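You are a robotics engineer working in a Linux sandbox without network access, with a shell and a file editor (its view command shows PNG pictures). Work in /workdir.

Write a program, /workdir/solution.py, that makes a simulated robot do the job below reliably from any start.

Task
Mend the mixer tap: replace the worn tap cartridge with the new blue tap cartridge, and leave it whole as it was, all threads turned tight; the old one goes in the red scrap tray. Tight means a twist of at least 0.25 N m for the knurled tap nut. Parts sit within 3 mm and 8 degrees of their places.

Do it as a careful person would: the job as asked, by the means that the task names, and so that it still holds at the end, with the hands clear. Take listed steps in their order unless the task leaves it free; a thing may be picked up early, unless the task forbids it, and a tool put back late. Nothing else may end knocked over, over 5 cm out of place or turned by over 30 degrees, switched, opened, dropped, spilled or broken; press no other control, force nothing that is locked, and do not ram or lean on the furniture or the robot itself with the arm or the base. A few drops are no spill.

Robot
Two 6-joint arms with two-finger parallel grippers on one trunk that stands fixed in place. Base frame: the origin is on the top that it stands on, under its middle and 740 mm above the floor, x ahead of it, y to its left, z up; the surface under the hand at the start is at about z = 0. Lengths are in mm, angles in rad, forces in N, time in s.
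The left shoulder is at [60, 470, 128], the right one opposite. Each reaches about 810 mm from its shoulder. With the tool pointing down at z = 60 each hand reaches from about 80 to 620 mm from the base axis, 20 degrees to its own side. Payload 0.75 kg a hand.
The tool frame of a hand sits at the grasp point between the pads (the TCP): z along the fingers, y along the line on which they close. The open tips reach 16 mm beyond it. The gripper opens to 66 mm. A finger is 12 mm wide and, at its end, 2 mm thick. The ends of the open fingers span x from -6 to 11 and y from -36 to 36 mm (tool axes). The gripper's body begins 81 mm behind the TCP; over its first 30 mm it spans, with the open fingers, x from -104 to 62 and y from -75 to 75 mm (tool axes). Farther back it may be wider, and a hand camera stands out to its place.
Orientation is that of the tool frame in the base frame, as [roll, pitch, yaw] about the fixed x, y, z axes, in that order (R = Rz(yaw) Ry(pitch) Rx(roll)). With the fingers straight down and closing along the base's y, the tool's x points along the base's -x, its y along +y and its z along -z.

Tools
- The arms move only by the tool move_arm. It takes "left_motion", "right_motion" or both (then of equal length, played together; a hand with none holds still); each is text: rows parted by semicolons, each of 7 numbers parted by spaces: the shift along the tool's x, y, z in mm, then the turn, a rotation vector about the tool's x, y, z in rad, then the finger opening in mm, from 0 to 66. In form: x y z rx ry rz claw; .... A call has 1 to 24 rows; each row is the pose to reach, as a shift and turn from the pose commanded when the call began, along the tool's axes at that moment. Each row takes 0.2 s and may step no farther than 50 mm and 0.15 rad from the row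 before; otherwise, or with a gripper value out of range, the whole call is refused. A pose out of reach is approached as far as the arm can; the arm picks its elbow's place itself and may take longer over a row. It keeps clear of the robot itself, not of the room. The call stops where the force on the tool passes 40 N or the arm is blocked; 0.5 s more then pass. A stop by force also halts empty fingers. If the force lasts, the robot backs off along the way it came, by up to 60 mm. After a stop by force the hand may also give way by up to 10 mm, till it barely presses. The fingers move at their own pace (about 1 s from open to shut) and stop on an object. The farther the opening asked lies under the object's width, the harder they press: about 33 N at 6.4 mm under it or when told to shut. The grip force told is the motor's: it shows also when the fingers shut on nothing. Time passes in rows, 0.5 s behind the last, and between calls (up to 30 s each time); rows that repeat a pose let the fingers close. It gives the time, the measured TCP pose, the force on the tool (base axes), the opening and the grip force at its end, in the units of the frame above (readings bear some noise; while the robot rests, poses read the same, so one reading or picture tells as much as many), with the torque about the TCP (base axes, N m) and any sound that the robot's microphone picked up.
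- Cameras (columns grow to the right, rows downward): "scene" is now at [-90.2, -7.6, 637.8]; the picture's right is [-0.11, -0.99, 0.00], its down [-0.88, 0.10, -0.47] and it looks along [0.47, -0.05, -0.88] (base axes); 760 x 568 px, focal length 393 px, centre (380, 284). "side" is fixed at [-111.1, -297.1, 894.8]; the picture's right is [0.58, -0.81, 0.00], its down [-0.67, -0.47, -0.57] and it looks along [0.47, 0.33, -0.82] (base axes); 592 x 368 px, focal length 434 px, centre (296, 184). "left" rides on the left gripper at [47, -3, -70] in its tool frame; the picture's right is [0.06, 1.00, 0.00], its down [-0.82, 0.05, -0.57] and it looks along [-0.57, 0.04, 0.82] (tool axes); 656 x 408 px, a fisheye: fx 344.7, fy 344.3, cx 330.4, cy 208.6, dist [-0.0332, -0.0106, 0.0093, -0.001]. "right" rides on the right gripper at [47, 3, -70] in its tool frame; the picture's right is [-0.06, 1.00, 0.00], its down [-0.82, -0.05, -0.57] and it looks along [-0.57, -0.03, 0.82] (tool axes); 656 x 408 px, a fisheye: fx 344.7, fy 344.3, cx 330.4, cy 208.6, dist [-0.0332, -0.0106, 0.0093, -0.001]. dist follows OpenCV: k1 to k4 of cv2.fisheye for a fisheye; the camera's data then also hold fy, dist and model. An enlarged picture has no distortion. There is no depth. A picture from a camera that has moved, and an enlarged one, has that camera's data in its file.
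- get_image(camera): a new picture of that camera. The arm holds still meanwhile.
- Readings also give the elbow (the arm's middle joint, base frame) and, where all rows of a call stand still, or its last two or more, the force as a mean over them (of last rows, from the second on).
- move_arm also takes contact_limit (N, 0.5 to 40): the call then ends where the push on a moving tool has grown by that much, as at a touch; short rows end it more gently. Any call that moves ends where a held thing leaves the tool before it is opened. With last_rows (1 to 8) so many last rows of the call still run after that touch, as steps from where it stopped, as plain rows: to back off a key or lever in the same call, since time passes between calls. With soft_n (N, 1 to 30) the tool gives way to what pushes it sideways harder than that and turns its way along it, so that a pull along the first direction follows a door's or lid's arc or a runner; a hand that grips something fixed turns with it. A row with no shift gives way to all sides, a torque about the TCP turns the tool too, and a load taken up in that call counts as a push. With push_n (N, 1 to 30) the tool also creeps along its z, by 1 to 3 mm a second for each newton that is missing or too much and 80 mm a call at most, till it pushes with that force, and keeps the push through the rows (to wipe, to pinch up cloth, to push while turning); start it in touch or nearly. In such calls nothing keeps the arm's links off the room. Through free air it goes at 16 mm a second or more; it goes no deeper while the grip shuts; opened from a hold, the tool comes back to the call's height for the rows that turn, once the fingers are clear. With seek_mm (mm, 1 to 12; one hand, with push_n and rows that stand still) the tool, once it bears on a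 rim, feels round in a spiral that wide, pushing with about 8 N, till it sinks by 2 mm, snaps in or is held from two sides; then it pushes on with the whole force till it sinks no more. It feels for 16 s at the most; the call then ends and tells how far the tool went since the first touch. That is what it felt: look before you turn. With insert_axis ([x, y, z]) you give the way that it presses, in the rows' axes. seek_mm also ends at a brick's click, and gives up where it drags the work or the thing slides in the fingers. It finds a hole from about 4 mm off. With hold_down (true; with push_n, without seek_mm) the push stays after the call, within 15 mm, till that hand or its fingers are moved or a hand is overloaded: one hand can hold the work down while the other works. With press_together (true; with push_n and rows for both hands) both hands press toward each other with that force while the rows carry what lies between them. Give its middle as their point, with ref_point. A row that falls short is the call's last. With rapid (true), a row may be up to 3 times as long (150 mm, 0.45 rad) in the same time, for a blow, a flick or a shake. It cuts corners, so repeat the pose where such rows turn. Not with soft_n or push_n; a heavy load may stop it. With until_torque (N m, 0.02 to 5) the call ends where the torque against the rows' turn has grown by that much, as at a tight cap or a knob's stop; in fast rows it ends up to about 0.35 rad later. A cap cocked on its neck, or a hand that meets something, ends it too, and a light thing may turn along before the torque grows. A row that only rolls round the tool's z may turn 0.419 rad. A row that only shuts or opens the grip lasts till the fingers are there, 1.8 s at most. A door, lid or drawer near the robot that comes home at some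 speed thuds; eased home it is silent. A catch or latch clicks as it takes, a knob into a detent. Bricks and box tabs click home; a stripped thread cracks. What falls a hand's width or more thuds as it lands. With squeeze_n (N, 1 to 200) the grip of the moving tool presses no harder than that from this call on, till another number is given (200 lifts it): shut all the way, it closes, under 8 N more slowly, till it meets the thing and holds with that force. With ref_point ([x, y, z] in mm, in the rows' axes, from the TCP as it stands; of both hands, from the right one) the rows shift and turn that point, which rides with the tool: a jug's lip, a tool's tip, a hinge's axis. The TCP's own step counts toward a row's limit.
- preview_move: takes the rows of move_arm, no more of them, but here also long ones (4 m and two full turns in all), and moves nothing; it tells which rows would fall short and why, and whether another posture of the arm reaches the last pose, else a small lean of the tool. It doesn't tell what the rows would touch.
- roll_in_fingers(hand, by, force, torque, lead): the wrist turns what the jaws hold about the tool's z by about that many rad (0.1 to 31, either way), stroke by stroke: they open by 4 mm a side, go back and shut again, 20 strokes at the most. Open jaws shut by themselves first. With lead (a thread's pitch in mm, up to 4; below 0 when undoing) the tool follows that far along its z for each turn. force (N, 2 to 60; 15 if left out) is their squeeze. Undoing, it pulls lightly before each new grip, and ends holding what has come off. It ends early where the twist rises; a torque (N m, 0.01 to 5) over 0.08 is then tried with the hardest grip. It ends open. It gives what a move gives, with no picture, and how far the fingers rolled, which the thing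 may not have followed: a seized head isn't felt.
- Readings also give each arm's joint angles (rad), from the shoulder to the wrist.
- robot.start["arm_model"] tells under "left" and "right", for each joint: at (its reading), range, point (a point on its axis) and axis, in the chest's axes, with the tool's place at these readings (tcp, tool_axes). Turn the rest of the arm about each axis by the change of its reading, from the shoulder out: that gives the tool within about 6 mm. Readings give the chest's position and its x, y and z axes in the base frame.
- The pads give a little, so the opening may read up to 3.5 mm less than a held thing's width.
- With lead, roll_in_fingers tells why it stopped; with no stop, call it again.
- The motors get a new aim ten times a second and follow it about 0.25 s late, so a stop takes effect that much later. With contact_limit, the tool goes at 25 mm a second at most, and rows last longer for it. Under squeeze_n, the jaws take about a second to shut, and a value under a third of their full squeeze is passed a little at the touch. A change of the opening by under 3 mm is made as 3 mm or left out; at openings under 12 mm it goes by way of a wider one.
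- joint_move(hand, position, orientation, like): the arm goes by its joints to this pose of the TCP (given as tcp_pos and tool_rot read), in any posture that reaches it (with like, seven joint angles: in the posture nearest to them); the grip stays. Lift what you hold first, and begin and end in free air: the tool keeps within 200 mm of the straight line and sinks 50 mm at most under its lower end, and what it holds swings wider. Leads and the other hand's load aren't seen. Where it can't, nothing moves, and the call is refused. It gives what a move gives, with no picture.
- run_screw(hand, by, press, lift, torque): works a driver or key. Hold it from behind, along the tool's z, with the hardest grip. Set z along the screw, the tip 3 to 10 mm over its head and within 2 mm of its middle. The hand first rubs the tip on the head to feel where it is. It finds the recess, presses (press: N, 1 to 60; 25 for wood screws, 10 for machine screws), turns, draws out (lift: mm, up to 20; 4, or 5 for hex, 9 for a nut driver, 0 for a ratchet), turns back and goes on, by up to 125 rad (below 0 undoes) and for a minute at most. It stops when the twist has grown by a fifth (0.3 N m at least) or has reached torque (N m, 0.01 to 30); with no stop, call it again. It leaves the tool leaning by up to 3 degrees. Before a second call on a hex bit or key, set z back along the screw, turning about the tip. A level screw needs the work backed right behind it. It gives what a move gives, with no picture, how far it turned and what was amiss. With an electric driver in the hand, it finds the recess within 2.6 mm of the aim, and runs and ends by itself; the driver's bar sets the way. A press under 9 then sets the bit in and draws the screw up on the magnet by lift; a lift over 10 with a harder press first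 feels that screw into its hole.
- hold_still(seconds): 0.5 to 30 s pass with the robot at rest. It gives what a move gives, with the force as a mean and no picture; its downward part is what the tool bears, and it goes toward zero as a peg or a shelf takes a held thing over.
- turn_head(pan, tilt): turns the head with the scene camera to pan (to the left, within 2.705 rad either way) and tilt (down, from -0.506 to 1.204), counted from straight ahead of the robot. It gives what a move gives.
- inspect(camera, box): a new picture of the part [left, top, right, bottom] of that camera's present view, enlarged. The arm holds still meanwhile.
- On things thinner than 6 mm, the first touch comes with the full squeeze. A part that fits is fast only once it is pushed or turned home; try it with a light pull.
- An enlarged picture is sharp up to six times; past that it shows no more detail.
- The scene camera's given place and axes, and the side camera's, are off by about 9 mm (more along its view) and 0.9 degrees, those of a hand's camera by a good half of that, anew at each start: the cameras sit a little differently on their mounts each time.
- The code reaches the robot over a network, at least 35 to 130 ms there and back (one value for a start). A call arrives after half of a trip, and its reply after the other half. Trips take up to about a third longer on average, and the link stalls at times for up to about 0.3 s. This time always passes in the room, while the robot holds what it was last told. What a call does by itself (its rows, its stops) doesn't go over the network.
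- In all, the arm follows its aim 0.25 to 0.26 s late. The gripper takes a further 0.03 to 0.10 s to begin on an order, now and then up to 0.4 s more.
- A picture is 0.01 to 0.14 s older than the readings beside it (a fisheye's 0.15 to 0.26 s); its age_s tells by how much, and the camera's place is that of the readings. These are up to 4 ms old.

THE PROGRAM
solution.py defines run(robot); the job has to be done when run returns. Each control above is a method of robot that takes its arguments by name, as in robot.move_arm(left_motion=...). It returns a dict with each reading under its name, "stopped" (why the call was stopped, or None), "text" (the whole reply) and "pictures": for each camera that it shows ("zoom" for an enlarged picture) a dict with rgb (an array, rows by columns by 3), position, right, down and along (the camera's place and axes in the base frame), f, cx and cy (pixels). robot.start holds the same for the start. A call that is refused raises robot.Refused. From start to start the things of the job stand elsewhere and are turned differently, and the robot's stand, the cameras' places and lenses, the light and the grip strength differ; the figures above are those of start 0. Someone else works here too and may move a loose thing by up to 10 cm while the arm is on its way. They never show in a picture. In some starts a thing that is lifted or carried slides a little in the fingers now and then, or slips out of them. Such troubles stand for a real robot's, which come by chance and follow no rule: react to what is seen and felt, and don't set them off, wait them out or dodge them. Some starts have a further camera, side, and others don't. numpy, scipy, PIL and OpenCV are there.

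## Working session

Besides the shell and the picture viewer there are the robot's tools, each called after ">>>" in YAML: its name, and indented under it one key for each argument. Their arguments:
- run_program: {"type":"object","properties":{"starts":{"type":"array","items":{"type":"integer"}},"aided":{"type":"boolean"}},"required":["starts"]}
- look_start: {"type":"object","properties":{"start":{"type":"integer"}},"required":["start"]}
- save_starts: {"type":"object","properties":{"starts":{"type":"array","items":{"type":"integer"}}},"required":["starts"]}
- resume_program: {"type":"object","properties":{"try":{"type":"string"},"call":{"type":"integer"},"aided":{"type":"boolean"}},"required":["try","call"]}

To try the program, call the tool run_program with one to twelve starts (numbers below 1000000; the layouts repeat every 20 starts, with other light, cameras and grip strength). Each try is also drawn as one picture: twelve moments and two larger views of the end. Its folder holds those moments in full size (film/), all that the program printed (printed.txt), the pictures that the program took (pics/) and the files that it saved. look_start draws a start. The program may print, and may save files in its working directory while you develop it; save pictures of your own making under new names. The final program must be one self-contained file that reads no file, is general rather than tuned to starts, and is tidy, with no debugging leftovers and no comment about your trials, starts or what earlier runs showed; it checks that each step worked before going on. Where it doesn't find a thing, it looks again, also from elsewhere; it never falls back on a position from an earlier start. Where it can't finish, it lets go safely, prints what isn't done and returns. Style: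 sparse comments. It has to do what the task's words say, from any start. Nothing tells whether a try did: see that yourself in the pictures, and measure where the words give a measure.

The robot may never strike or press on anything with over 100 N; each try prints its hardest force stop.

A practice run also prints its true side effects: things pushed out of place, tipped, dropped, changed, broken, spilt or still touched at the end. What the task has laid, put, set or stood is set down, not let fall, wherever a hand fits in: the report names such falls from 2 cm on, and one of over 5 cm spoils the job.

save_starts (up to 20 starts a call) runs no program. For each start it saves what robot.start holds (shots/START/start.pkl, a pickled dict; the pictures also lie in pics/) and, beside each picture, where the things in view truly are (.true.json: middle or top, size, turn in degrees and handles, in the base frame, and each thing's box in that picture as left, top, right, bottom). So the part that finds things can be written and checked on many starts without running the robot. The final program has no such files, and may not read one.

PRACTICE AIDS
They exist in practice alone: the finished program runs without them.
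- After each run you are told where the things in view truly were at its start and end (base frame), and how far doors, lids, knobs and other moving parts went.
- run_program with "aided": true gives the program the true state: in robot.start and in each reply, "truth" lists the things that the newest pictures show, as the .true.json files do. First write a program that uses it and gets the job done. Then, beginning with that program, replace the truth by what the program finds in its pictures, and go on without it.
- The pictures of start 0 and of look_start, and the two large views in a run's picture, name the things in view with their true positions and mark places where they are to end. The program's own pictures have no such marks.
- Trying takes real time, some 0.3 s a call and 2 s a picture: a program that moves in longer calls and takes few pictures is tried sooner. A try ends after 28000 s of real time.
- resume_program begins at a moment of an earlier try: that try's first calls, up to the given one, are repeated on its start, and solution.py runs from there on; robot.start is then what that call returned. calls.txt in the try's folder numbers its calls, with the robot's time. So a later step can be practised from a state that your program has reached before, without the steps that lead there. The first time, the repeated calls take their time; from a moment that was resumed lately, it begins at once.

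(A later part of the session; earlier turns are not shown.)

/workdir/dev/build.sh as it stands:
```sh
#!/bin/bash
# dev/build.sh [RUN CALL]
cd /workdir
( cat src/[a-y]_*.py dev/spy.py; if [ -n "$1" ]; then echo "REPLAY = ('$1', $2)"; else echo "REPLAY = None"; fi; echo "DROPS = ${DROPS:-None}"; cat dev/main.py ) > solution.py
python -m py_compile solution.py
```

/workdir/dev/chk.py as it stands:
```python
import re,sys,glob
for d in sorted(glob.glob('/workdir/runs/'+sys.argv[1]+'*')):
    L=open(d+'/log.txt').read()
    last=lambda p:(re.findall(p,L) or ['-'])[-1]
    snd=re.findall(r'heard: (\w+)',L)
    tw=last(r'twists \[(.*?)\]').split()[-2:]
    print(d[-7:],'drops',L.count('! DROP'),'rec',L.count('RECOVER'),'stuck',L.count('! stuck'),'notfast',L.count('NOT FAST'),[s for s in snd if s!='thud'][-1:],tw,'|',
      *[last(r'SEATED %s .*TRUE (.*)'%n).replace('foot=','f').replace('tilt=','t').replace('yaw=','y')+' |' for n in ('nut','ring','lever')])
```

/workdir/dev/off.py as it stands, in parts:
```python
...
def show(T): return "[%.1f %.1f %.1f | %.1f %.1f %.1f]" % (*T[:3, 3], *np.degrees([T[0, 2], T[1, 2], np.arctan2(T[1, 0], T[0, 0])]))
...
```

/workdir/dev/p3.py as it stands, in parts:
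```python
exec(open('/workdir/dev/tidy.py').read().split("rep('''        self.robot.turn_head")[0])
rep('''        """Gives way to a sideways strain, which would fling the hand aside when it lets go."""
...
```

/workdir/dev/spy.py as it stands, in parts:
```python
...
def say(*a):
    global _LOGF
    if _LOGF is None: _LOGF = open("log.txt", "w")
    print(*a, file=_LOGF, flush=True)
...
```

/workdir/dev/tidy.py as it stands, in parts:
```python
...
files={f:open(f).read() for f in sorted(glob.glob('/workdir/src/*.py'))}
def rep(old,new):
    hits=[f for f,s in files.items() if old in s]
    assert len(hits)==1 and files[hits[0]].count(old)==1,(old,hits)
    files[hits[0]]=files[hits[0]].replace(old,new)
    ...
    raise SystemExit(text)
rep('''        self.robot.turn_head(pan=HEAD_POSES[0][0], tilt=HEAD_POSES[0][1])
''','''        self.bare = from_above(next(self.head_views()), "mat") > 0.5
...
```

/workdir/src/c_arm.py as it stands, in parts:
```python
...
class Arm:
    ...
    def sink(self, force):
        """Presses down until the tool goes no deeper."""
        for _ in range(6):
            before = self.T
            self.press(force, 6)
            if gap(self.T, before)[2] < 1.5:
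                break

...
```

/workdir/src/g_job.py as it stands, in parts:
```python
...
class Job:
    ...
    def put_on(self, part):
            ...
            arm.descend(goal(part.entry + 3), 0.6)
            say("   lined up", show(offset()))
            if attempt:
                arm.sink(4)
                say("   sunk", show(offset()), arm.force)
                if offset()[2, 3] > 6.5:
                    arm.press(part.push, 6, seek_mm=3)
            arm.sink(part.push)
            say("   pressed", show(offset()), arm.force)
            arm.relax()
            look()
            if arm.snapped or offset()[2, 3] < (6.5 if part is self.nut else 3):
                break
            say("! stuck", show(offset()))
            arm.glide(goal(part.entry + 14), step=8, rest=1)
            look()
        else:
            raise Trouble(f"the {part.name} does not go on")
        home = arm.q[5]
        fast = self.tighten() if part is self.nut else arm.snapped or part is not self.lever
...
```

>>> run_program:
  starts: [114,115,116,117,118,119,120,121,122,123,124,125]
  aided: true

```text
start 114: the program ran to its end; ended at 639 s after 528 calls; force stops 0; side effects: none; picture: runs/043_start114/film.png
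truly, at the start (base frame, mm): blue tap cartridge middle [196.0, -172.0, 40.0], turned 154.0 degrees; chrome dome middle [350.0, -150.0, 131.0], turned -90.0 degrees; mixer lever middle [315.0, -150.0, 178.0], turned -90.0 degrees; red scrap tray top [320.0, 180.0, 4.0], turned -90.0 degrees; mixer tap leaflet middle [571.0, -246.0, 133.0], turned -88.0 degrees; red scrap tray middle [320.0, 180.0, 13.0], turned -90.0 degrees
truly, at the end (base frame, mm): blue tap cartridge middle [348.0, -150.0, 140.0], turned -89.0 degrees; chrome dome middle [350.0, -150.0, 131.0], turned -89.0 degrees; mixer lever middle [316.0, -151.0, 178.0], turned -89.0 degrees; worn tap cartridge middle [302.0, 198.0, 44.0], turned -90.0 degrees; red scrap tray top [320.0, 180.0, 4.0], turned -90.0 degrees; red scrap tray middle [320.0, 180.0, 13.0], turned -90.0 degrees; mixer tap leaflet middle [571.0, -246.0, 133.0], turned -88.0 degrees
The tap is mended and the worn cartridge is in the tray.
calls 528

start 115: the program ran to its end; ended at 562 s after 477 calls; force stops 0; side effects: none; picture: runs/043_start115/film.png
truly, at the start (base frame, mm): blue tap cartridge middle [188.0, -230.0, 40.0], turned 60.0 degrees; chrome dome middle [200.0, -100.0, 131.0], turned -90.0 degrees; mixer lever middle [165.0, -100.0, 178.0], turned -90.0 degrees; red scrap tray top [170.0, 230.0, 4.0], turned -90.0 degrees; mixer tap leaflet middle [465.0, -139.0, 133.0], turned -98.0 degrees; red scrap tray middle [170.0, 230.0, 13.0], turned -90.0 degrees
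truly, at the end (base frame, mm): blue tap cartridge middle [198.0, -100.0, 140.0], turned -90.0 degrees; chrome dome middle [199.0, -99.0, 131.0], turned -91.0 degrees; mixer lever middle [165.0, -100.0, 178.0], turned -90.0 degrees; worn tap cartridge middle [160.0, 247.0, 44.0], turned -89.0 degrees; red scrap tray top [170.0, 230.0, 4.0], turned -90.0 degrees; red scrap tray middle [170.0, 230.0, 13.0], turned -90.0 degrees; mixer tap leaflet middle [465.0, -139.0, 133.0], turned -98.0 degrees
The tap is mended and the worn cartridge is in the tray.
calls 477

start 116: the program ran to its end; ended at 561 s after 452 calls; force stops 0; side effects: none; picture: runs/043_start116/film.png
truly, at the start (base frame, mm): blue tap cartridge middle [110.0, -289.0, 40.0], turned -81.0 degrees; chrome dome middle [250.0, -50.0, 131.0], turned -90.0 degrees; mixer lever middle [216.0, -50.0, 178.0], turned -90.0 degrees; red scrap tray top [220.0, 280.0, 4.0], turned -90.0 degrees; mixer tap leaflet middle [470.0, -55.0, 133.0], turned -108.0 degrees; red scrap tray middle [220.0, 280.0, 13.0], turned -90.0 degrees
truly, at the end (base frame, mm): blue tap cartridge middle [248.0, -50.0, 140.0], turned -90.0 degrees; chrome dome middle [249.0, -50.0, 131.0], turned -90.0 degrees; mixer lever middle [216.0, -50.0, 178.0], turned -90.0 degrees; worn tap cartridge middle [211.0, 285.0, 44.0], turned -89.0 degrees; red scrap tray top [220.0, 280.0, 4.0], turned -90.0 degrees; red scrap tray middle [220.0, 280.0, 13.0], turned -90.0 degrees; mixer tap leaflet middle [470.0, -55.0, 133.0], turned -108.0 degrees
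The tap is mended and the worn cartridge is in the tray.
calls 452

start 117: the program ran to its end; ended at 565 s after 461 calls; force stops 0; side effects: none; picture: runs/043_start117/film.png
truly, at the start (base frame, mm): blue tap cartridge middle [221.0, -261.0, 40.0], turned -63.0 degrees; chrome dome middle [250.0, -50.0, 131.0], turned -90.0 degrees; mixer lever middle [216.0, -50.0, 178.0], turned -90.0 degrees; red scrap tray top [220.0, 280.0, 4.0], turned -90.0 degrees; mixer tap leaflet middle [483.0, -84.0, 133.0], turned -70.0 degrees; red scrap tray middle [220.0, 280.0, 13.0], turned -90.0 degrees
truly, at the end (base frame, mm): blue tap cartridge middle [248.0, -50.0, 140.0], turned -90.0 degrees; chrome dome middle [250.0, -51.0, 131.0], turned -91.0 degrees; mixer lever middle [216.0, -49.0, 178.0], turned -91.0 degrees; worn tap cartridge middle [216.0, 287.0, 44.0], turned -90.0 degrees; red scrap tray top [220.0, 280.0, 4.0], turned -90.0 degrees; red scrap tray middle [220.0, 280.0, 13.0], turned -90.0 degrees; mixer tap leaflet middle [483.0, -84.0, 133.0], turned -70.0 degrees
The tap is mended and the worn cartridge is in the tray.
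calls 461

start 118: the program ran to its end; ended at 624 s after 507 calls; force stops 0; side effects: none; picture: runs/043_start118/film.png
truly, at the start (base frame, mm): blue tap cartridge middle [243.0, -249.0, 40.0], turned 22.0 degrees; chrome dome middle [250.0, -50.0, 131.0], turned -90.0 degrees; mixer lever middle [216.0, -50.0, 178.0], turned -90.0 degrees; red scrap tray top [220.0, 280.0, 4.0], turned -90.0 degrees; mixer tap leaflet middle [548.0, -74.0, 133.0], turned -87.0 degrees; red scrap tray middle [220.0, 280.0, 13.0], turned -90.0 degrees
truly, at the end (base frame, mm): blue tap cartridge middle [248.0, -50.0, 140.0], turned -89.0 degrees; chrome dome middle [250.0, -49.0, 131.0], turned -90.0 degrees; mixer lever middle [216.0, -50.0, 178.0], turned -89.0 degrees; worn tap cartridge middle [211.0, 293.0, 44.0], turned -91.0 degrees; red scrap tray top [220.0, 280.0, 4.0], turned -90.0 degrees; red scrap tray middle [220.0, 280.0, 13.0], turned -90.0 degrees
The tap is mended and the worn cartridge is in the tray.
calls 507

start 119: the program ran to its end; ended at 596 s after 505 calls; force stops 0; side effects: none; picture: runs/043_start119/film.png
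truly, at the start (base frame, mm): blue tap cartridge middle [186.0, -234.0, 40.0], turned 33.0 degrees; chrome dome middle [250.0, -50.0, 131.0], turned -90.0 degrees; mixer lever middle [216.0, -50.0, 178.0], turned -90.0 degrees; red scrap tray top [220.0, 280.0, 4.0], turned -90.0 degrees; mixer tap leaflet middle [503.0, -92.0, 133.0], turned -84.0 degrees; red scrap tray middle [220.0, 280.0, 13.0], turned -90.0 degrees
truly, at the end (base frame, mm): blue tap cartridge middle [248.0, -49.0, 140.0], turned -90.0 degrees; chrome dome middle [251.0, -49.0, 131.0], turned -89.0 degrees; mixer lever middle [216.0, -50.0, 178.0], turned -90.0 degrees; worn tap cartridge middle [205.0, 288.0, 44.0], turned -91.0 degrees; red scrap tray top [220.0, 280.0, 4.0], turned -90.0 degrees; red scrap tray middle [220.0, 280.0, 13.0], turned -90.0 degrees; mixer tap leaflet middle [503.0, -92.0, 133.0], turned -84.0 degrees
The tap is mended and the worn cartridge is in the tray.
calls 505

start 120: the program ran to its end; ended at 578 s after 495 calls; force stops 0; side effects: none; picture: runs/043_start120/film.png
truly, at the start (base frame, mm): blue tap cartridge middle [213.0, -172.0, 40.0], turned -172.0 degrees; chrome dome middle [350.0, -150.0, 131.0], turned -90.0 degrees; mixer lever middle [316.0, -150.0, 178.0], turned -90.0 degrees; red scrap tray top [320.0, 180.0, 4.0], turned -90.0 degrees; red scrap tray middle [320.0, 180.0, 13.0], turned -90.0 degrees
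truly, at the end (base frame, mm): blue tap cartridge middle [348.0, -150.0, 140.0], turned -89.0 degrees; chrome dome middle [350.0, -150.0, 131.0], turned -90.0 degrees; mixer lever middle [316.0, -150.0, 178.0], turned -90.0 degrees; worn tap cartridge middle [316.0, 192.0, 44.0], turned -90.0 degrees; red scrap tray top [320.0, 180.0, 4.0], turned -90.0 degrees; red scrap tray middle [320.0, 180.0, 13.0], turned -90.0 degrees
The tap is mended and the worn cartridge is in the tray.
calls 495

start 121: the program ran to its end; ended at 554 s after 467 calls; force stops 0; side effects: none; picture: runs/043_start121/film.png
truly, at the start (base frame, mm): blue tap cartridge middle [260.0, -246.0, 40.0], turned 42.0 degrees; chrome dome middle [300.0, -100.0, 131.0], turned -90.0 degrees; mixer lever middle [265.0, -100.0, 178.0], turned -90.0 degrees; red scrap tray top [270.0, 230.0, 4.0], turned -90.0 degrees; red scrap tray middle [270.0, 230.0, 13.0], turned -90.0 degrees; mixer tap leaflet middle [497.0, 7.0, 133.0], turned -94.0 degrees
truly, at the end (base frame, mm): blue tap cartridge middle [298.0, -100.0, 140.0], turned -91.0 degrees; chrome dome middle [300.0, -100.0, 131.0], turned -88.0 degrees; mixer lever middle [265.0, -100.0, 178.0], turned -90.0 degrees; worn tap cartridge middle [258.0, 241.0, 44.0], turned -89.0 degrees; red scrap tray top [270.0, 230.0, 4.0], turned -90.0 degrees; red scrap tray middle [270.0, 230.0, 13.0], turned -90.0 degrees
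The tap is mended and the worn cartridge is in the tray.
calls 467

start 122: the program ran to its end; ended at 601 s after 500 calls; force stops 0; side effects: none; picture: runs/043_start122/film.png
truly, at the start (base frame, mm): blue tap cartridge middle [174.0, -222.0, 40.0], turned 169.0 degrees; chrome dome middle [200.0, -100.0, 131.0], turned -90.0 degrees; mixer lever middle [165.0, -100.0, 178.0], turned -90.0 degrees; red scrap tray top [170.0, 230.0, 4.0], turned -90.0 degrees; mixer tap leaflet middle [433.0, -46.0, 133.0], turned -93.0 degrees; red scrap tray middle [170.0, 230.0, 13.0], turned -90.0 degrees
truly, at the end (base frame, mm): blue tap cartridge middle [198.0, -100.0, 140.0], turned -88.0 degrees; chrome dome middle [200.0, -100.0, 131.0], turned -90.0 degrees; mixer lever middle [165.0, -100.0, 178.0], turned -90.0 degrees; worn tap cartridge middle [155.0, 244.0, 44.0], turned -90.0 degrees; red scrap tray top [170.0, 230.0, 4.0], turned -90.0 degrees; red scrap tray middle [170.0, 230.0, 13.0], turned -90.0 degrees; mixer tap leaflet middle [433.0, -46.0, 133.0], turned -93.0 degrees
The tap is mended and the worn cartridge is in the tray.
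calls 500

start 123: the program ran to its end; ended at 705 s after 589 calls; force stops 0; side effects: none; picture: runs/043_start123/film.png
truly, at the start (base frame, mm): blue tap cartridge middle [104.0, -254.0, 40.0], turned -64.0 degrees; chrome dome middle [250.0, -50.0, 131.0], turned -90.0 degrees; mixer lever middle [216.0, -50.0, 178.0], turned -90.0 degrees; red scrap tray top [220.0, 280.0, 4.0], turned -90.0 degrees; mixer tap leaflet middle [471.0, -128.0, 133.0], turned -103.0 degrees; red scrap tray middle [220.0, 280.0, 13.0], turned -90.0 degrees
truly, at the end (base frame, mm): blue tap cartridge middle [248.0, -50.0, 140.0], turned -90.0 degrees; chrome dome middle [250.0, -50.0, 131.0], turned -91.0 degrees; mixer lever middle [216.0, -50.0, 178.0], turned -90.0 degrees; worn tap cartridge middle [210.0, 296.0, 44.0], turned -91.0 degrees; red scrap tray top [220.0, 280.0, 4.0], turned -90.0 degrees; red scrap tray middle [220.0, 280.0, 13.0], turned -90.0 degrees; mixer tap leaflet middle [471.0, -128.0, 133.0], turned -103.0 degrees
The tap is mended and the worn cartridge is in the tray.
calls 589

start 124: the program ran to its end; ended at 605 s after 486 calls; force stops 0; side effects: none; picture: runs/043_start124/film.png
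truly, at the start (base frame, mm): blue tap cartridge middle [119.0, -328.0, 40.0], turned -171.0 degrees; chrome dome middle [250.0, -50.0, 131.0], turned -90.0 degrees; mixer lever middle [215.0, -50.0, 178.0], turned -90.0 degrees; red scrap tray top [220.0, 280.0, 4.0], turned -90.0 degrees; mixer tap leaflet middle [470.0, 3.0, 133.0], turned -88.0 degrees; red scrap tray middle [220.0, 280.0, 13.0], turned -90.0 degrees
truly, at the end (base frame, mm): blue tap cartridge middle [248.0, -50.0, 140.0], turned -89.0 degrees; chrome dome middle [250.0, -50.0, 131.0], turned -91.0 degrees; mixer lever middle [215.0, -50.0, 178.0], turned -90.0 degrees; worn tap cartridge middle [207.0, 295.0, 44.0], turned -90.0 degrees; red scrap tray top [220.0, 280.0, 4.0], turned -90.0 degrees; red scrap tray middle [220.0, 280.0, 13.0], turned -90.0 degrees
The tap is mended and the worn cartridge is in the tray.
calls 486

start 125: the program ran to its end; ended at 609 s after 510 calls; force stops 0; side effects: none; picture: runs/043_start125/film.png
truly, at the start (base frame, mm): blue tap cartridge middle [127.0, -115.0, 40.0], turned 137.0 degrees; chrome dome middle [250.0, -150.0, 131.0], turned -90.0 degrees; mixer lever middle [216.0, -150.0, 178.0], turned -90.0 degrees; red scrap tray top [220.0, 180.0, 4.0], turned -90.0 degrees; mixer tap leaflet middle [474.0, -280.0, 133.0], turned -100.0 degrees; red scrap tray middle [220.0, 180.0, 13.0], turned -90.0 degrees
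truly, at the end (base frame, mm): blue tap cartridge middle [248.0, -150.0, 140.0], turned -89.0 degrees; chrome dome middle [250.0, -150.0, 131.0], turned -90.0 degrees; mixer lever middle [216.0, -150.0, 178.0], turned -90.0 degrees; worn tap cartridge middle [214.0, 191.0, 44.0], turned -89.0 degrees; red scrap tray top [220.0, 180.0, 4.0], turned -90.0 degrees; mixer tap leaflet middle [474.0, -280.0, 133.0], turned -100.0 degrees; red scrap tray middle [220.0, 180.0, 13.0], turned -90.0 degrees
The tap is mended and the worn cartridge is in the tray.
calls 510
```

```bash
cd /workdir; python dev/chk.py 043; grep -h -B1 -A8 "! stuck" runs/043*/log.txt | grep -E "stuck|sunk|seek|pressed" | cut -c1-200; grep -h RECOVER runs/043*/log.txt | cut -c1-150
```

```text
tart114 drops 0 rec 0 stuck 2 notfast 0 ['snap'] ['0.45', '0.55'] | c=0 0 130 f117 y-76 t0 | c=0 0 148 f144 y0 t0 | c=-34 -1 178 f167 y1 t0 |
tart115 drops 0 rec 0 stuck 0 notfast 0 ['snap'] ['0.4', '0.49'] | c=0 0 130 f117 y-98 t0 | c=0 0 148 f144 y0 t0 | c=-35 0 178 f167 y0 t0 |
tart116 drops 0 rec 0 stuck 0 notfast 0 ['snap'] ['0.43', '0.52'] | c=0 0 130 f117 y-88 t0 | c=0 0 148 f144 y0 t0 | c=-34 0 178 f167 y0 t0 |
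tart117 drops 0 rec 0 stuck 0 notfast 0 ['snap'] ['0.45', '0.57'] | c=0 0 130 f117 y-100 t0 | c=0 0 148 f144 y0 t0 | c=-34 1 178 f167 y-1 t0 |
tart118 drops 0 rec 0 stuck 0 notfast 0 ['snap'] ['0.29', '0.45'] | c=0 0 130 f117 y-103 t0 | c=0 0 148 f144 y30 t0 | c=-34 0 178 f167 y1 t0 |
tart119 drops 0 rec 0 stuck 2 notfast 0 ['snap'] ['0.41', '0.52'] | c=0 0 130 f117 y-106 t0 | c=1 0 148 f144 y0 t0 | c=-34 0 178 f167 y0 t0 |
tart120 drops 0 rec 0 stuck 0 notfast 0 ['snap'] ['0.41', '0.49'] | c=0 0 130 f117 y-59 t0 | c=0 0 148 f144 y1 t0 | c=-34 0 178 f167 y0 t0 |
tart121 drops 0 rec 0 stuck 0 notfast 0 ['snap'] ['0.43', '0.5'] | c=0 0 130 f117 y-88 t0 | c=0 0 148 f144 y1 t0 | c=-35 0 178 f167 y0 t0 |
tart122 drops 0 rec 0 stuck 2 notfast 0 ['snap'] ['0.44', '0.5'] | c=0 0 130 f117 y-90 t0 | c=0 0 148 f144 y1 t0 | c=-35 0 178 f167 y0 t0 |
tart123 drops 0 rec 1 stuck 4 notfast 1 ['snap'] ['0.4', '0.45'] | c=0 0 130 f117 y-112 t0 | c=0 1 148 f144 y0 t0 | c=-34 0 178 f167 y0 t0 |
tart124 drops 0 rec 0 stuck 0 notfast 0 ['snap'] ['0.4', '0.48'] | c=0 0 130 f117 y-85 t0 | c=0 -1 148 f144 y2 t0 | c=-35 0 178 f167 y0 t0 |
tart125 drops 0 rec 0 stuck 0 notfast 0 ['snap'] ['0.44', '0.49'] | c=0 0 130 f117 y-86 t0 | c=0 1 148 f144 y0 t0 | c=-34 0 178 f167 y0 t0 |
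! stuck [0.9 0.9 42.3 | -0.1 -0.6 -0.0]
! stuck [2.4 3.0 11.8 | -1.6 -1.8 0.1]
! stuck [0.9 0.7 22.1 | -0.2 0.2 -0.5]
! stuck [1.3 2.0 11.9 | -0.3 -0.9 -0.1]
! stuck [0.3 1.0 6.0 | -0.3 -1.0 -0.3]
! stuck [0.5 1.1 4.7 | 0.2 -0.3 -0.1]
! stuck [2.2 3.8 22.6 | -1.7 -1.2 -0.2]
! stuck [1.1 1.0 6.8 | -0.5 -0.4 0.0]
! stuck [-0.6 -0.3 11.9 | -0.9 -2.5 0.0]
! stuck [-0.5 -1.0 11.2 | 0.9 -1.6 0.0]
! RECOVER lever the lever is not home [-0.5 -0.0 228.9 | 0.1 -0.2 179.6]
```

```bash
cd /workdir; for s in 114 119 122 123; do echo == $s; grep -E "^PUT|stuck|sunk|seek|pressed|NOT FAST|RECOVER|lined" runs/043_start$s/log.txt | cut -c1-220; done
```

```text
== 114
PUT ON blue cartridge
   lined up [0.1 -2.6 31.6 | 0.0 0.1 -0.1]
   pressed [2.1 1.8 -1.0 | -1.3 -1.3 0.1] [-1.7 -1.3 13.6]
PUT ON nut
   lined up [0.3 -0.4 12.7 | -0.0 0.2 -0.1]
   pressed [-0.2 0.5 4.3 | -0.6 -0.4 0.1] [1.  2.  8.8]
PUT ON ring
   lined up [-0.0 -0.5 15.2 | -0.0 -0.2 -0.1]
   pressed [-0.1 0.7 1.1 | -0.4 -0.8 -0.2] [0.  0.3 7.7]
PUT ON dome
   lined up [-0.5 0.5 48.0 | -0.1 -0.1 -0.0]
   pressed [1.4 0.9 42.2 | -0.7 -0.6 -0.1] [ 0.4  0.9 10.1]
! stuck [0.9 0.9 42.3 | -0.1 -0.6 -0.0]
   lined up [-0.1 0.5 45.5 | -0.1 -0.0 0.1]
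   sunk [-0.4 -0.4 0.0 | -0.2 -0.2 0.3] [-1.2 -0.6 12.8]
   pressed [-0.3 -0.4 0.0 | -0.2 -0.2 0.3] [-1.1 -1.4 10.1]
PUT ON lever
   lined up [-0.4 -0.2 14.3 | 0.2 0.2 0.0]
   pressed [2.4 2.9 11.7 | -1.6 -1.7 0.0] [-0.9 -3.6 21.1]
! stuck [2.4 3.0 11.8 | -1.6 -1.8 0.1]
   lined up [0.6 0.3 15.8 | 0.0 -0.1 0.2]
   sunk [0.6 0.9 11.6 | -0.3 -0.3 0.2] [1.8 0.5 8.3]
  #520 t=624.6 r 6 [ 0.  0.  0.  0.  0.  0. 20.] {'push_n': 18, 'insert_axis': array([ 0.02, -0.03,  1.  ]), 'seek_mm': 3} p=[348.6, -150.5, 185.2] w=31.2 g=32.9 F=[-0.1, 0.4, 1.0] T=[-0.24, 0.01, -0.03] the right tool w
   pressed [2.6 0.2 -1.5 | -2.2 -2.5 0.8] [-2.5 -2.7 20.2]
== 119
PUT ON blue cartridge
   lined up [0.5 -0.2 31.8 | 0.0 0.1 -0.3]
   pressed [1.0 1.2 21.5 | -0.2 -0.6 -0.4] [-1.4 -1.9 14.3]
! stuck [0.9 0.7 22.1 | -0.2 0.2 -0.5]
   lined up [-0.3 -0.3 31.7 | 0.1 -0.1 -0.2]
   sunk [0.0 0.4 -0.6 | -0.4 -1.0 -0.1] [2.2 4.8 6.1]
   pressed [0.9 2.1 -0.9 | -0.9 -1.9 -0.1] [ 1.4  2.  14.8]
PUT ON nut
   lined up [0.1 1.4 15.8 | 0.0 -0.3 -0.0]
   pressed [1.1 2.1 12.7 | -0.4 -0.9 -0.0] [0.6 0.1 6.5]
! stuck [1.3 2.0 11.9 | -0.3 -0.9 -0.1]
   lined up [-0.9 -0.4 12.9 | 0.2 0.1 0.2]
   sunk [0.2 0.1 4.0 | 0.0 -0.3 0.2] [ 0.2 -0.5  6.6]
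   pressed [0.2 0.1 4.0 | 0.0 -0.3 0.2] [-1.2 -1.7  5.8]
PUT ON ring
   lined up [0.8 0.2 14.2 | -0.0 -0.3 -0.0]
   pressed [0.7 -0.1 -0.5 | -0.1 -0.2 0.0] [1.2 1.4 5.7]
PUT ON dome
   lined up [-0.1 -0.2 47.2 | -0.2 -0.0 0.1]
   pressed [1.5 0.9 0.7 | -0.6 -1.2 0.2] [0.6 0.8 5.1]
PUT ON lever
   lined up [0.7 -1.2 19.2 | -0.1 -0.3 -0.3]
   pressed [1.0 0.1 -0.0 | -0.8 -2.0 -0.5] [-1.7 -4.  20.8]
== 122
PUT ON blue cartridge
   lined up [-0.4 -0.2 32.4 | 0.2 0.0 -0.0]
   pressed [2.1 1.3 -2.5 | -0.7 -1.1 -0.1] [-0.7 -4.7 14.2]
PUT ON nut
   lined up [-1.1 0.4 11.9 | 0.5 0.0 -0.1]
   pressed [1.0 -0.2 3.7 | 0.1 -0.6 -0.2] [1.4 1.6 8.9]
PUT ON ring
   lined up [-1.0 -1.1 11.7 | 0.2 0.3 -0.1]
   pressed [0.4 0.9 6.6 | -0.0 -0.9 -0.3] [0.4 3.3 1.7]
! stuck [0.3 1.0 6.0 | -0.3 -1.0 -0.3]
   lined up [-0.1 0.3 12.8 | -0.1 0.1 0.2]
   sunk [0.9 0.4 -1.1 | -0.2 -0.4 0.1] [0.4 1.2 8.9]
   pressed [0.9 0.4 -1.1 | -0.1 -0.4 0.1] [0.8 1.  9. ]
PUT ON dome
   lined up [0.1 -0.4 48.2 | -0.1 -0.2 -0.2]
   pressed [1.5 0.8 5.0 | -0.2 -0.3 -0.3] [-0.2 -0.7  2.5]
! stuck [0.5 1.1 4.7 | 0.2 -0.3 -0.1]
   lined up [-0.0 0.2 46.4 | -0.2 -0.2 -0.0]
   sunk [1.1 -0.4 -0.0 | -0.6 -1.3 -0.2] [0.7 0.5 9.1]
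   pressed [1.1 -0.4 -0.0 | -0.6 -1.3 -0.2] [1.6 0.7 7.9]
PUT ON lever
   lined up [-0.1 0.1 15.5 | 0.0 0.2 -0.0]
   pressed [2.2 0.0 -1.7 | -0.3 -1.3 -0.3] [-0.3 -1.5 19.8]
== 123
PUT ON blue cartridge
   lined up [0.2 0.2 31.6 | -0.0 -0.1 0.2]
   pressed [1.8 4.1 20.7 | -0.6 -1.6 0.1] [-0.5 -1.  15. ]
! stuck [2.2 3.8 22.6 | -1.7 -1.2 -0.2]
   lined up [0.6 0.2 31.7 | -0.0 -0.2 0.1]
   sunk [1.7 1.0 -3.5 | -0.2 -0.4 0.0] [-0.2 -0.2 10.3]
   pressed [2.0 1.3 -3.6 | -0.3 -0.7 -0.0] [-0.9 -2.7  9.9]
PUT ON nut
   lined up [0.9 1.8 17.9 | -0.1 -0.6 0.0]
   pressed [1.3 1.5 6.2 | -0.4 -1.5 -0.0] [1.  2.6 8.4]
PUT ON ring
   lined up [-0.0 0.4 12.2 | 0.1 0.1 0.2]
   pressed [1.2 1.1 6.9 | -0.3 -0.3 0.0] [-0.3 -2.  13.4]
! stuck [1.1 1.0 6.8 | -0.5 -0.4 0.0]
   lined up [-0.4 -0.3 14.3 | 0.4 0.0 0.1]
   sunk [0.6 1.1 -1.6 | -0.2 -1.3 0.0] [1.2 1.2 5.1]
   pressed [0.6 1.1 -1.6 | -0.2 -1.3 0.0] [0.6 0.6 6.9]
PUT ON dome
   lined up [0.1 0.4 46.2 | -0.1 -0.2 0.2]
   pressed [1.7 0.7 -0.4 | -0.7 -1.1 -0.2] [-0.6 -1.4  3.1]
PUT ON lever
   lined up [-0.4 -0.2 13.7 | 0.1 0.3 0.0]
   pressed [-0.3 -0.1 12.3 | -1.0 -2.4 -0.2] [-0.9  0.3 17.2]
! stuck [-0.6 -0.3 11.9 | -0.9 -2.5 0.0]
   lined up [0.4 -0.9 10.5 | 0.3 0.5 0.3]
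   sunk [0.6 -0.5 0.5 | 0.1 0.1 0.3] [2.3 3.9 5.1]
   pressed [0.8 -0.4 -0.3 | -0.5 -1.8 0.4] [-1.5 -1.7 17.4]
! NOT FAST lever
! RECOVER lever the lever is not home [-0.5 -0.0 228.9 | 0.1 -0.2 179.6]
   lined up [0.5 -1.0 11.9 | 0.0 0.7 -0.1]
   pressed [0.6 -0.9 10.6 | -0.9 -1.6 -0.3] [-0.2  0.5 17.8]
! stuck [-0.5 -1.0 11.2 | 0.9 -1.6 0.0]
   lined up [-0.2 -0.5 17.2 | 0.1 -0.1 0.2]
   sunk [0.4 0.3 11.3 | -0.3 -0.9 0.0] [2.2 7.7 6.7]
  #581 t=689.1 r 6 [ 0.  0.  0.  0.  0.  0. 20.] {'push_n': 18, 'insert_axis': array([ 0.01, -0.06,  1.  ]), 'seek_mm': 3} p=[246.0, -41.5, 181.1] w=31.3 g=30.2 F=[0.9, 1.3, -3.5] T=[-0.46, 0.02, -0.01] the right tool we
   pressed [1.6 -1.7 -2.9 | -1.7 -4.4 -0.4] [-1.4 -2.8 18.2]
```

```bash
cd /workdir; grep -n -B12 -A14 "NOT FAST" runs/043_start123/log.txt | cut -c1-260
```

```text
681-  #510 t=610.0 r 1 [-0.36 -1.15 -0.04 -0.01  0.   -0.   20.  ]  p=[246.3, -37.9, 198.6] w=31.2 g=30.5 F=[2.0, 3.9, 2.3] T=[-0.17, -0.02, -0.04] 
682-  #511 t=610.8 r 1 [ 1.07 -1.57 -0.11 -0.    0.   -0.   20.  ]  p=[246.0, -39.6, 195.4] w=31.2 g=29.7 F=[2.1, 6.8, 3.2] T=[-0.15, 0.02, -0.01] 
683-  #512 t=611.6 r 1 [ 0.39  0.29 -5.77 -0.01 -0.   -0.   20.  ]  p=[245.6, -40.2, 195.0] w=31.2 g=30.0 F=[-0.5, -1.1, -4.5] T=[0.14, -0.15, 0.03] 
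684-   lined up [0.4 -0.9 10.5 | 0.3 0.5 0.3]
685-  #513 t=613.4 r 6 [ 0.  0.  0.  0.  0.  0. 20.] {'push_n': 4, 'insert_axis': array([ 0.08, -0.02,  1.  ])} p=[245.8, -39.8, 185.2] w=31.2 g=29.8 F=[1.7, 4.9, 2.1] T=[-0.19, 0.01, 0.01] 
686-  #514 t=615.1 r 6 [ 0.  0.  0.  0.  0.  0. 20.] {'push_n': 4, 'insert_axis': array([ 0.08, -0.02,  1.  ])} p=[245.8, -39.8, 185.1] w=31.2 g=30.2 F=[2.3, 3.9, 5.1] T=[-0.21, 0.07, -0.04] 
687-   sunk [0.6 -0.5 0.5 | 0.1 0.1 0.3] [2.3 3.9 5.1]
688-  #515 t=616.9 r 6 [ 0.  0.  0.  0.  0.  0. 20.] {'push_n': 18, 'insert_axis': array([ 0.09, -0.03,  1.  ])} p=[245.7, -40.2, 184.7] w=31.2 g=30.0 F=[-1.5, -1.7, 17.4] T=[-0.3, 0.17, -0.03] 
689-   pressed [0.8 -0.4 -0.3 | -0.5 -1.8 0.4] [-1.5 -1.7 17.4]
690-  #516 pic {'camera': 'right', 'box': [110, 0, 550, 240]}
691-   sight jump [0.14 0.17 0.12]
692-   in hand lever [-0.6 0.2 0.5 | 1.9 -0.1 0.3] 0.58 at [1.1 -0.4 167.0 | -0.6 -1.9 0.2] TRUE c=-34 1 177 foot=164 yaw=0 tilt=3 [0.58]
693:! NOT FAST lever
694-  #517 t=619.0 r 2 [ 0.  0.  0.  0.  0.  0. 66.]  p=[243.5, -37.6, 173.7] w=66.0 g=0.0 F=[0.0, 0.3, 2.0] T=[0.15, -0.05, 0.03] 
695-  #518 t=619.9 r 2 [ -3.34  -1.91 -10.83  -0.01  -0.    -0.    66.  ]  p=[247.0, -41.8, 173.5] w=66.0 g=0.1 F=[-1.9, -2.9, -3.1] T=[0.13, -0.12, -0.02] 
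696-  #519 t=622.1 r 8 [ -2.25   4.53 -50.28   0.01   0.     0.01  66.  ]  p=[244.7, -42.6, 230.3] w=66.0 g=0.1 F=[-2.2, -7.6, -3.0] T=[0.16, 0.02, 0.02] 
697-  #520 t=623.1 r 2 [ 2.16  2.98  0.4   0.01  0.04 -0.   66.  ]  p=[242.3, -39.2, 230.0] w=66.0 g=0.1 F=[-3.4, -6.5, -4.0] T=[0.11, -0.11, 0.03] 
698-  #521 pic {'camera': 'right', 'box': [110, 0, 550, 240]}
699-   sight jump [-0.04  0.7  -0.62]
700-   SEATED lever [2.7 -0.1 -0.7 | -0.8 -0.1 0.8] 0.61 TRUE c=-35 0 177 foot=163 yaw=0 tilt=4
701-! RECOVER lever the lever is not home [-0.5 -0.0 228.9 | 0.1 -0.2 179.6]
702-  #522 t=627.2 r 2 [ 0.  0.  0.  0.  0.  0. 66.]  p=[242.4, -38.9, 230.3] w=66.0 g=0.0 F=[-2.8, -4.9, -2.9] T=[0.07, -0.08, 0.01] 
703-  #523 t=628.1 r 2 [ 0.14 -0.35  0.31  0.   -0.   -0.   66.  ]  p=[242.5, -38.8, 230.3] w=66.0 g=0.1 F=[-1.8, -4.9, -2.2] T=[0.13, -0.1, -0.01] 
704-  #524 t=629.1 r 2 [ -1.1    0.5  -20.97  -0.     0.     0.    66.  ]  p=[241.5, -40.4, 249.2] w=66.0 g=0.0 F=[-2.5, -7.5, -4.2] T=[0.13, -0.15, -0.01] 
705-  #525 t=630.1 r 2 [-1.11  1.02  0.12 -0.    0.   -0.   66.  ]  p=[242.0, -39.1, 250.4] w=66.0 g=0.0 F=[-4.3, -7.3, -4.1] T=[0.12, -0.11, 0.01] 
706-  #526 pic {'camera': 'right', 'box': [110, 0, 550, 240]}
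707-   sight jump [-0.58  1.39 -0.23]
```

```bash
cd /workdir; grep -l "NOT FAST lever" runs/*/log.txt; for f in $(grep -l "NOT FAST lever" runs/*/log.txt); do grep -B6 "NOT FAST lever" $f | grep -E "push_n|in hand" | cut -c1-230; done; echo; grep -h "heard: .*snap" runs/04[3]*/log.txt runs/038*/log.txt | grep -o "{'push_n.*" | cut -c1-200 | head -30
```

```text
runs/043_start123/log.txt
  #515 t=616.9 r 6 [ 0.  0.  0.  0.  0.  0. 20.] {'push_n': 18, 'insert_axis': array([ 0.09, -0.03,  1.  ])} p=[245.7, -40.2, 184.7] w=31.2 g=30.0 F=[-1.5, -1.7, 17.4] T=[-0.3, 0.17, -0.03] 
   in hand lever [-0.6 0.2 0.5 | 1.9 -0.1 0.3] 0.58 at [1.1 -0.4 167.0 | -0.6 -1.9 0.2] TRUE c=-34 1 177 foot=164 yaw=0 tilt=3 [0.58]

{'push_n': 18, 'insert_axis': array([ 0.02, -0.03,  1.  ]), 'seek_mm': 3} p=[348.6, -150.5, 185.2] w=31.2 g=32.9 F=[-0.1, 0.4, 1.0] T=[-0.24, 0.01, -0.03] the right tool went since the first touch: [1
{'push_n': 18, 'insert_axis': array([ 0.08, -0.05,  1.  ])} p=[198.4, -93.0, 182.2] w=31.2 g=30.8 F=[-1.6, -2.3, 20.1] T=[-0.56, 0.24, -0.03] heard: snap
{'push_n': 18, 'insert_axis': array([0.02, 0.02, 1.  ])} p=[254.6, -53.9, 184.6] w=31.4 g=29.1 F=[0.7, -0.1, 17.7] T=[-0.27, 0.29, -0.03] heard: snap
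{'push_n': 18, 'insert_axis': array([ 0.08, -0.01,  1.  ])} p=[256.8, -52.8, 187.5] w=31.5 g=33.0 F=[1.5, 2.6, 18.3] T=[-0.56, 0.22, -0.07] heard: snap
{'push_n': 18, 'insert_axis': array([ 0.02, -0.06,  1.  ])} p=[248.4, -48.7, 183.2] w=31.2 g=30.9 F=[-1.2, -2.4, 18.2] T=[-0.47, 0.14, -0.05] heard: snap
{'push_n': 18, 'insert_axis': array([ 0.04, -0.03,  1.  ])} p=[248.7, -47.4, 188.3] w=31.5 g=29.0 F=[-1.1, -3.0, 16.0] T=[-0.62, 0.28, -0.02] heard: snap
{'push_n': 18, 'insert_axis': array([-0.05, -0.04,  1.  ])} p=[349.4, -148.5, 184.0] w=31.2 g=33.1 F=[-1.6, -1.6, 18.5] T=[-0.43, 0.07, 0.03] heard: snap
{'push_n': 18, 'insert_axis': array([-0.06, -0.02,  1.  ])} p=[303.3, -112.0, 186.2] w=31.3 g=32.6 F=[0.0, 0.7, 19.2] T=[-0.54, 0.13, -0.07] heard: snap
{'push_n': 18, 'insert_axis': array([-0.01, -0.02,  1.  ])} p=[200.4, -102.9, 180.8] w=31.3 g=33.2 F=[-0.2, -1.8, 21.4] T=[-0.65, 0.22, 0.0] heard: snap
{'push_n': 18, 'insert_axis': array([ 0.01, -0.06,  1.  ]), 'seek_mm': 3} p=[246.0, -41.5, 181.1] w=31.3 g=30.2 F=[0.9, 1.3, -3.5] T=[-0.46, 0.02, -0.01] the right tool went since the first touch: [0.
{'push_n': 18, 'insert_axis': array([0.09, 0.01, 1.  ])} p=[255.9, -55.3, 186.9] w=31.5 g=29.0 F=[-0.5, 0.2, 17.9] T=[-0.48, 0.25, -0.06] heard: snap
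{'push_n': 18, 'insert_axis': array([-0.07, -0.03,  1.  ])} p=[248.0, -152.4, 180.4] w=31.3 g=33.2 F=[-0.8, -2.2, 21.3] T=[-0.4, 0.26, -0.02] heard: snap
{'push_n': 18, 'insert_axis': array([ 0.02, -0.04,  1.  ])} p=[348.5, -148.9, 184.5] w=31.2 g=31.9 F=[-2.3, -3.0, 18.3] T=[-0.34, 0.34, 0.0] heard: snap
{'push_n': 18, 'insert_axis': array([-0.05, -0.01,  1.  ])} p=[303.2, -111.6, 182.6] w=31.1 g=33.4 F=[-1.8, -4.4, 18.0] T=[-0.44, 0.19, 0.04] heard: snap
{'push_n': 18, 'insert_axis': array([0.01, 0.01, 1.  ])} p=[203.3, -103.2, 183.7] w=31.3 g=29.3 F=[-0.1, -0.9, 17.5] T=[-0.34, 0.26, -0.05] heard: snap
{'push_n': 18, 'insert_axis': array([ 0.01, -0.05,  1.  ])} p=[248.8, -51.3, 182.6] w=31.4 g=32.5 F=[1.1, -1.1, 19.4] T=[-0.51, 0.21, -0.03] heard: snap
{'push_n': 18, 'insert_axis': array([ 0.08, -0.04,  1.  ])} p=[252.8, -49.9, 181.9] w=31.3 g=33.0 F=[1.6, 2.6, 17.6] T=[-0.64, 0.25, 0.01] heard: snap
{'push_n': 18, 'insert_axis': array([-0.08, -0.05,  1.  ])} p=[198.9, -107.4, 186.2] w=31.4 g=29.8 F=[-0.2, -2.4, 19.1] T=[-0.51, 0.08, -0.01] heard: snap
{'push_n': 18, 'insert_axis': array([-0.03, -0.06,  1.  ])} p=[348.8, -150.1, 185.2] w=31.5 g=24.1 F=[0.9, 1.1, 19.3] T=[-0.43, 0.23, -0.02] heard: snap
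{'push_n': 18, 'insert_axis': array([ 0.04, -0.02,  1.  ])} p=[197.9, -93.1, 184.2] w=31.3 g=32.9 F=[0.4, 0.7, 16.1] T=[-0.64, 0.25, 0.0] heard: snap
{'push_n': 18, 'insert_axis': array([ 0.04, -0.02,  1.  ])} p=[252.0, -54.4, 182.6] w=31.2 g=33.5 F=[0.2, 1.9, 16.5] T=[-0.57, 0.2, -0.01] heard: snap
{'push_n': 18, 'insert_axis': array([0.06, 0.  , 1.  ])} p=[256.5, -53.1, 187.5] w=31.3 g=33.2 F=[0.3, -0.6, 16.1] T=[-0.53, 0.27, 0.04] heard: snap
{'push_n': 18, 'insert_axis': array([ 0.01, -0.05,  1.  ])} p=[248.9, -48.9, 184.6] w=31.4 g=24.2 F=[0.0, 0.4, 18.8] T=[-0.5, 0.19, -0.01] heard: snap
{'push_n': 18, 'insert_axis': array([ 0.04, -0.08,  1.  ])} p=[249.0, -47.6, 186.8] w=31.4 g=33.4 F=[-1.2, -3.9, 17.2] T=[-0.67, 0.27, 0.01] heard: snap
```

```bash
cd /workdir; cat > /tmp/p.py <<'EOF'
exec(open('/workdir/dev/tidy.py').read().split("rep('''        self.robot.turn_head")[0])
rep('''            say("   pressed", show(offset()), arm.force)
''','''            say("   pressed", show(offset()), arm.force)
            if part is self.lever and not arm.snapped and offset()[2, 3] < 5:
                arm.sink(part.push + 7)
''')
for f,s in files.items(): open(f,'w').write(s)
EOF
python /tmp/p.py; cat dev/main.py | head -90; grep -n "^51[3-6]" runs/043_start123/calls.txt | cut -c1-200
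```

```text
def run(robot):
    replay = ()
    if REPLAY:
        import glob
        replay = records(glob.glob(f"/workdir/runs/{REPLAY[0]}*")[0] + "/record.pkl")[:REPLAY[1] + 1]
    spy = Spy(robot, replay)
    try:
        spy.job = Job(spy)
        spy.job.mend()
        print("calls", spy.n)
    except Exception:
        say(traceback.format_exc()); print(traceback.format_exc()[-600:])
513:513 613.4 s move_arm
514:514 615.1 s move_arm
515:515 616.9 s move_arm
516:516 617.0 s inspect
```

```bash
cd /workdir; dev/build.sh 043_start123 515
```

```text
(no output)
```

>>> resume_program:
  try: "043_start123"
  call: 515
  aided: true

```text
start 123: the program ran to its end; ended at 670 s after 11 calls; force stops 0; side effects: none; picture: runs/044_start123/film.png
truly, at the start (base frame, mm): blue tap cartridge middle [104.0, -254.0, 40.0], turned -64.0 degrees; chrome dome middle [250.0, -50.0, 131.0], turned -90.0 degrees; mixer lever middle [216.0, -50.0, 178.0], turned -90.0 degrees; red scrap tray top [220.0, 280.0, 4.0], turned -90.0 degrees; mixer tap leaflet middle [471.0, -128.0, 133.0], turned -103.0 degrees; red scrap tray middle [220.0, 280.0, 13.0], turned -90.0 degrees
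truly, at the end (base frame, mm): blue tap cartridge middle [248.0, -50.0, 140.0], turned -90.0 degrees; chrome dome middle [250.0, -50.0, 131.0], turned -90.0 degrees; mixer lever middle [216.0, -50.0, 178.0], turned -90.0 degrees; worn tap cartridge middle [210.0, 296.0, 44.0], turned -91.0 degrees; red scrap tray top [220.0, 280.0, 4.0], turned -90.0 degrees; red scrap tray middle [220.0, 280.0, 13.0], turned -90.0 degrees; mixer tap leaflet middle [471.0, -128.0, 133.0], turned -103.0 degrees
The tap is mended and the worn cartridge is in the tray.
calls 526
```

```bash
cd /workdir; tail -22 runs/044_start123/log.txt | cut -c1-240
```

```text
   lined up [0.4 -0.9 10.5 | 0.3 0.5 0.3]
  #513 t=613.4 r 6 [ 0.  0.  0.  0.  0.  0. 20.] {'push_n': 4, 'insert_axis': array([ 0.08, -0.02,  1.  ])} p=[245.8, -39.8, 185.2] w=31.2 g=29.8 F=[1.7, 4.9, 2.1] T=[-0.19, 0.01, 0.01] 
  #514 t=615.1 r 6 [ 0.  0.  0.  0.  0.  0. 20.] {'push_n': 4, 'insert_axis': array([ 0.08, -0.02,  1.  ])} p=[245.8, -39.8, 185.1] w=31.2 g=30.2 F=[2.3, 3.9, 5.1] T=[-0.21, 0.07, -0.04] 
   sunk [0.6 -0.5 0.5 | 0.1 0.1 0.3] [2.3 3.9 5.1]
  #515 t=616.9 r 6 [ 0.  0.  0.  0.  0.  0. 20.] {'push_n': 18, 'insert_axis': array([ 0.09, -0.03,  1.  ])} p=[245.7, -40.2, 184.7] w=31.2 g=30.0 F=[-1.5, -1.7, 17.4] T=[-0.3, 0.17, -0.03] 
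   pressed [0.8 -0.4 -0.3 | -0.5 -1.8 0.4] [-1.5 -1.7 17.4]
  #516 t=648.6 r 6 [ 0.  0.  0.  0.  0.  0. 20.] {'push_n': 25, 'insert_axis': array([ 0.1 , -0.06,  0.99])} p=[245.8, -40.7, 182.9] w=31.3 g=30.4 F=[-2.9, -6.6, 26.3] T=[-0.52, 0.24, 0.0] heard: snap
  #517 t=650.5 r 6 [ 0.  0.  0.  0.  0.  0. 20.] {'push_n': 25, 'insert_axis': array([ 0.11, -0.07,  0.99])} p=[245.9, -40.7, 180.8] w=31.3 g=29.9 F=[-3.4, -7.2, 23.9] T=[-0.49, 0.23, 0.03] 
  #518 t=652.2 r 6 [ 0.  0.  0.  0.  0.  0. 20.] {'push_n': 25, 'insert_axis': array([ 0.11, -0.07,  0.99])} p=[246.4, -40.9, 178.1] w=31.2 g=29.8 F=[-1.8, -5.0, 29.4] T=[-0.99, 0.42, -0.05] 
  #519 t=654.0 r 6 [ 0.  0.  0.  0.  0.  0. 20.] {'push_n': 25, 'insert_axis': array([ 0.11, -0.07,  0.99])} p=[246.4, -40.9, 178.1] w=31.2 g=29.8 F=[-2.7, -5.4, 26.0] T=[-0.82, 0.32, -0.01] 
  #520 pic {'camera': 'right', 'box': [110, 0, 550, 240]}
   sight jump [-0.15 -0.04  0.32]
   in hand lever [-0.4 -0.2 5.7 | 2.9 0.2 -0.3] 0.44 at [1.8 -1.6 165.7 | -0.0 -2.5 -0.5] TRUE c=-34 0 178 foot=167 yaw=0 tilt=0 [0.42, 0.44, 0.37]
   fast lever
  #521 t=657.3 r 2 [ 0.  0.  0.  0.  0.  0. 66.]  p=[245.7, -40.7, 178.8] w=66.0 g=0.0 F=[-0.5, -1.4, -1.0] T=[0.13, -0.09, 0.05] 
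  #522 t=658.3 r 2 [-0.62 -0.27  0.78  0.   -0.   -0.   66.  ]  p=[246.4, -39.5, 156.3] w=66.0 g=0.0 F=[-0.2, -1.6, 0.3] T=[0.01, -0.08, -0.01] 
  #523 t=660.7 r 9 [ -4.47   3.81 -67.4    0.01  -0.01  -0.01  66.  ]  p=[243.6, -41.0, 218.2] w=66.0 g=0.0 F=[-1.6, -5.2, -2.5] T=[0.16, -0.02, 0.03] 
  #524 t=661.6 r 2 [ 0.23  1.66 -5.16 -0.01  0.04  0.01 66.  ]  p=[241.9, -38.8, 226.2] w=66.0 g=0.0 F=[-1.5, -5.5, -1.6] T=[0.1, -0.1, 0.0] 
  #525 pic {'camera': 'right', 'box': [110, 0, 550, 240]}
   sight jump [ 0.35  0.29 -0.63]
   SEATED lever [1.0 -1.2 1.3 | -1.0 -0.0 -0.2] 0.66 TRUE c=-34 0 178 foot=167 yaw=0 tilt=0
  #526 t=669.5 r 16 [ -54.07 -372.83  -86.72    0.06    0.     -0.     66.  ]  p=[281.2, -413.3, 296.1] w=66.0 g=0.0 F=[0.8, 0.7, -1.8] T=[-0.04, -0.18, -0.01] 
```

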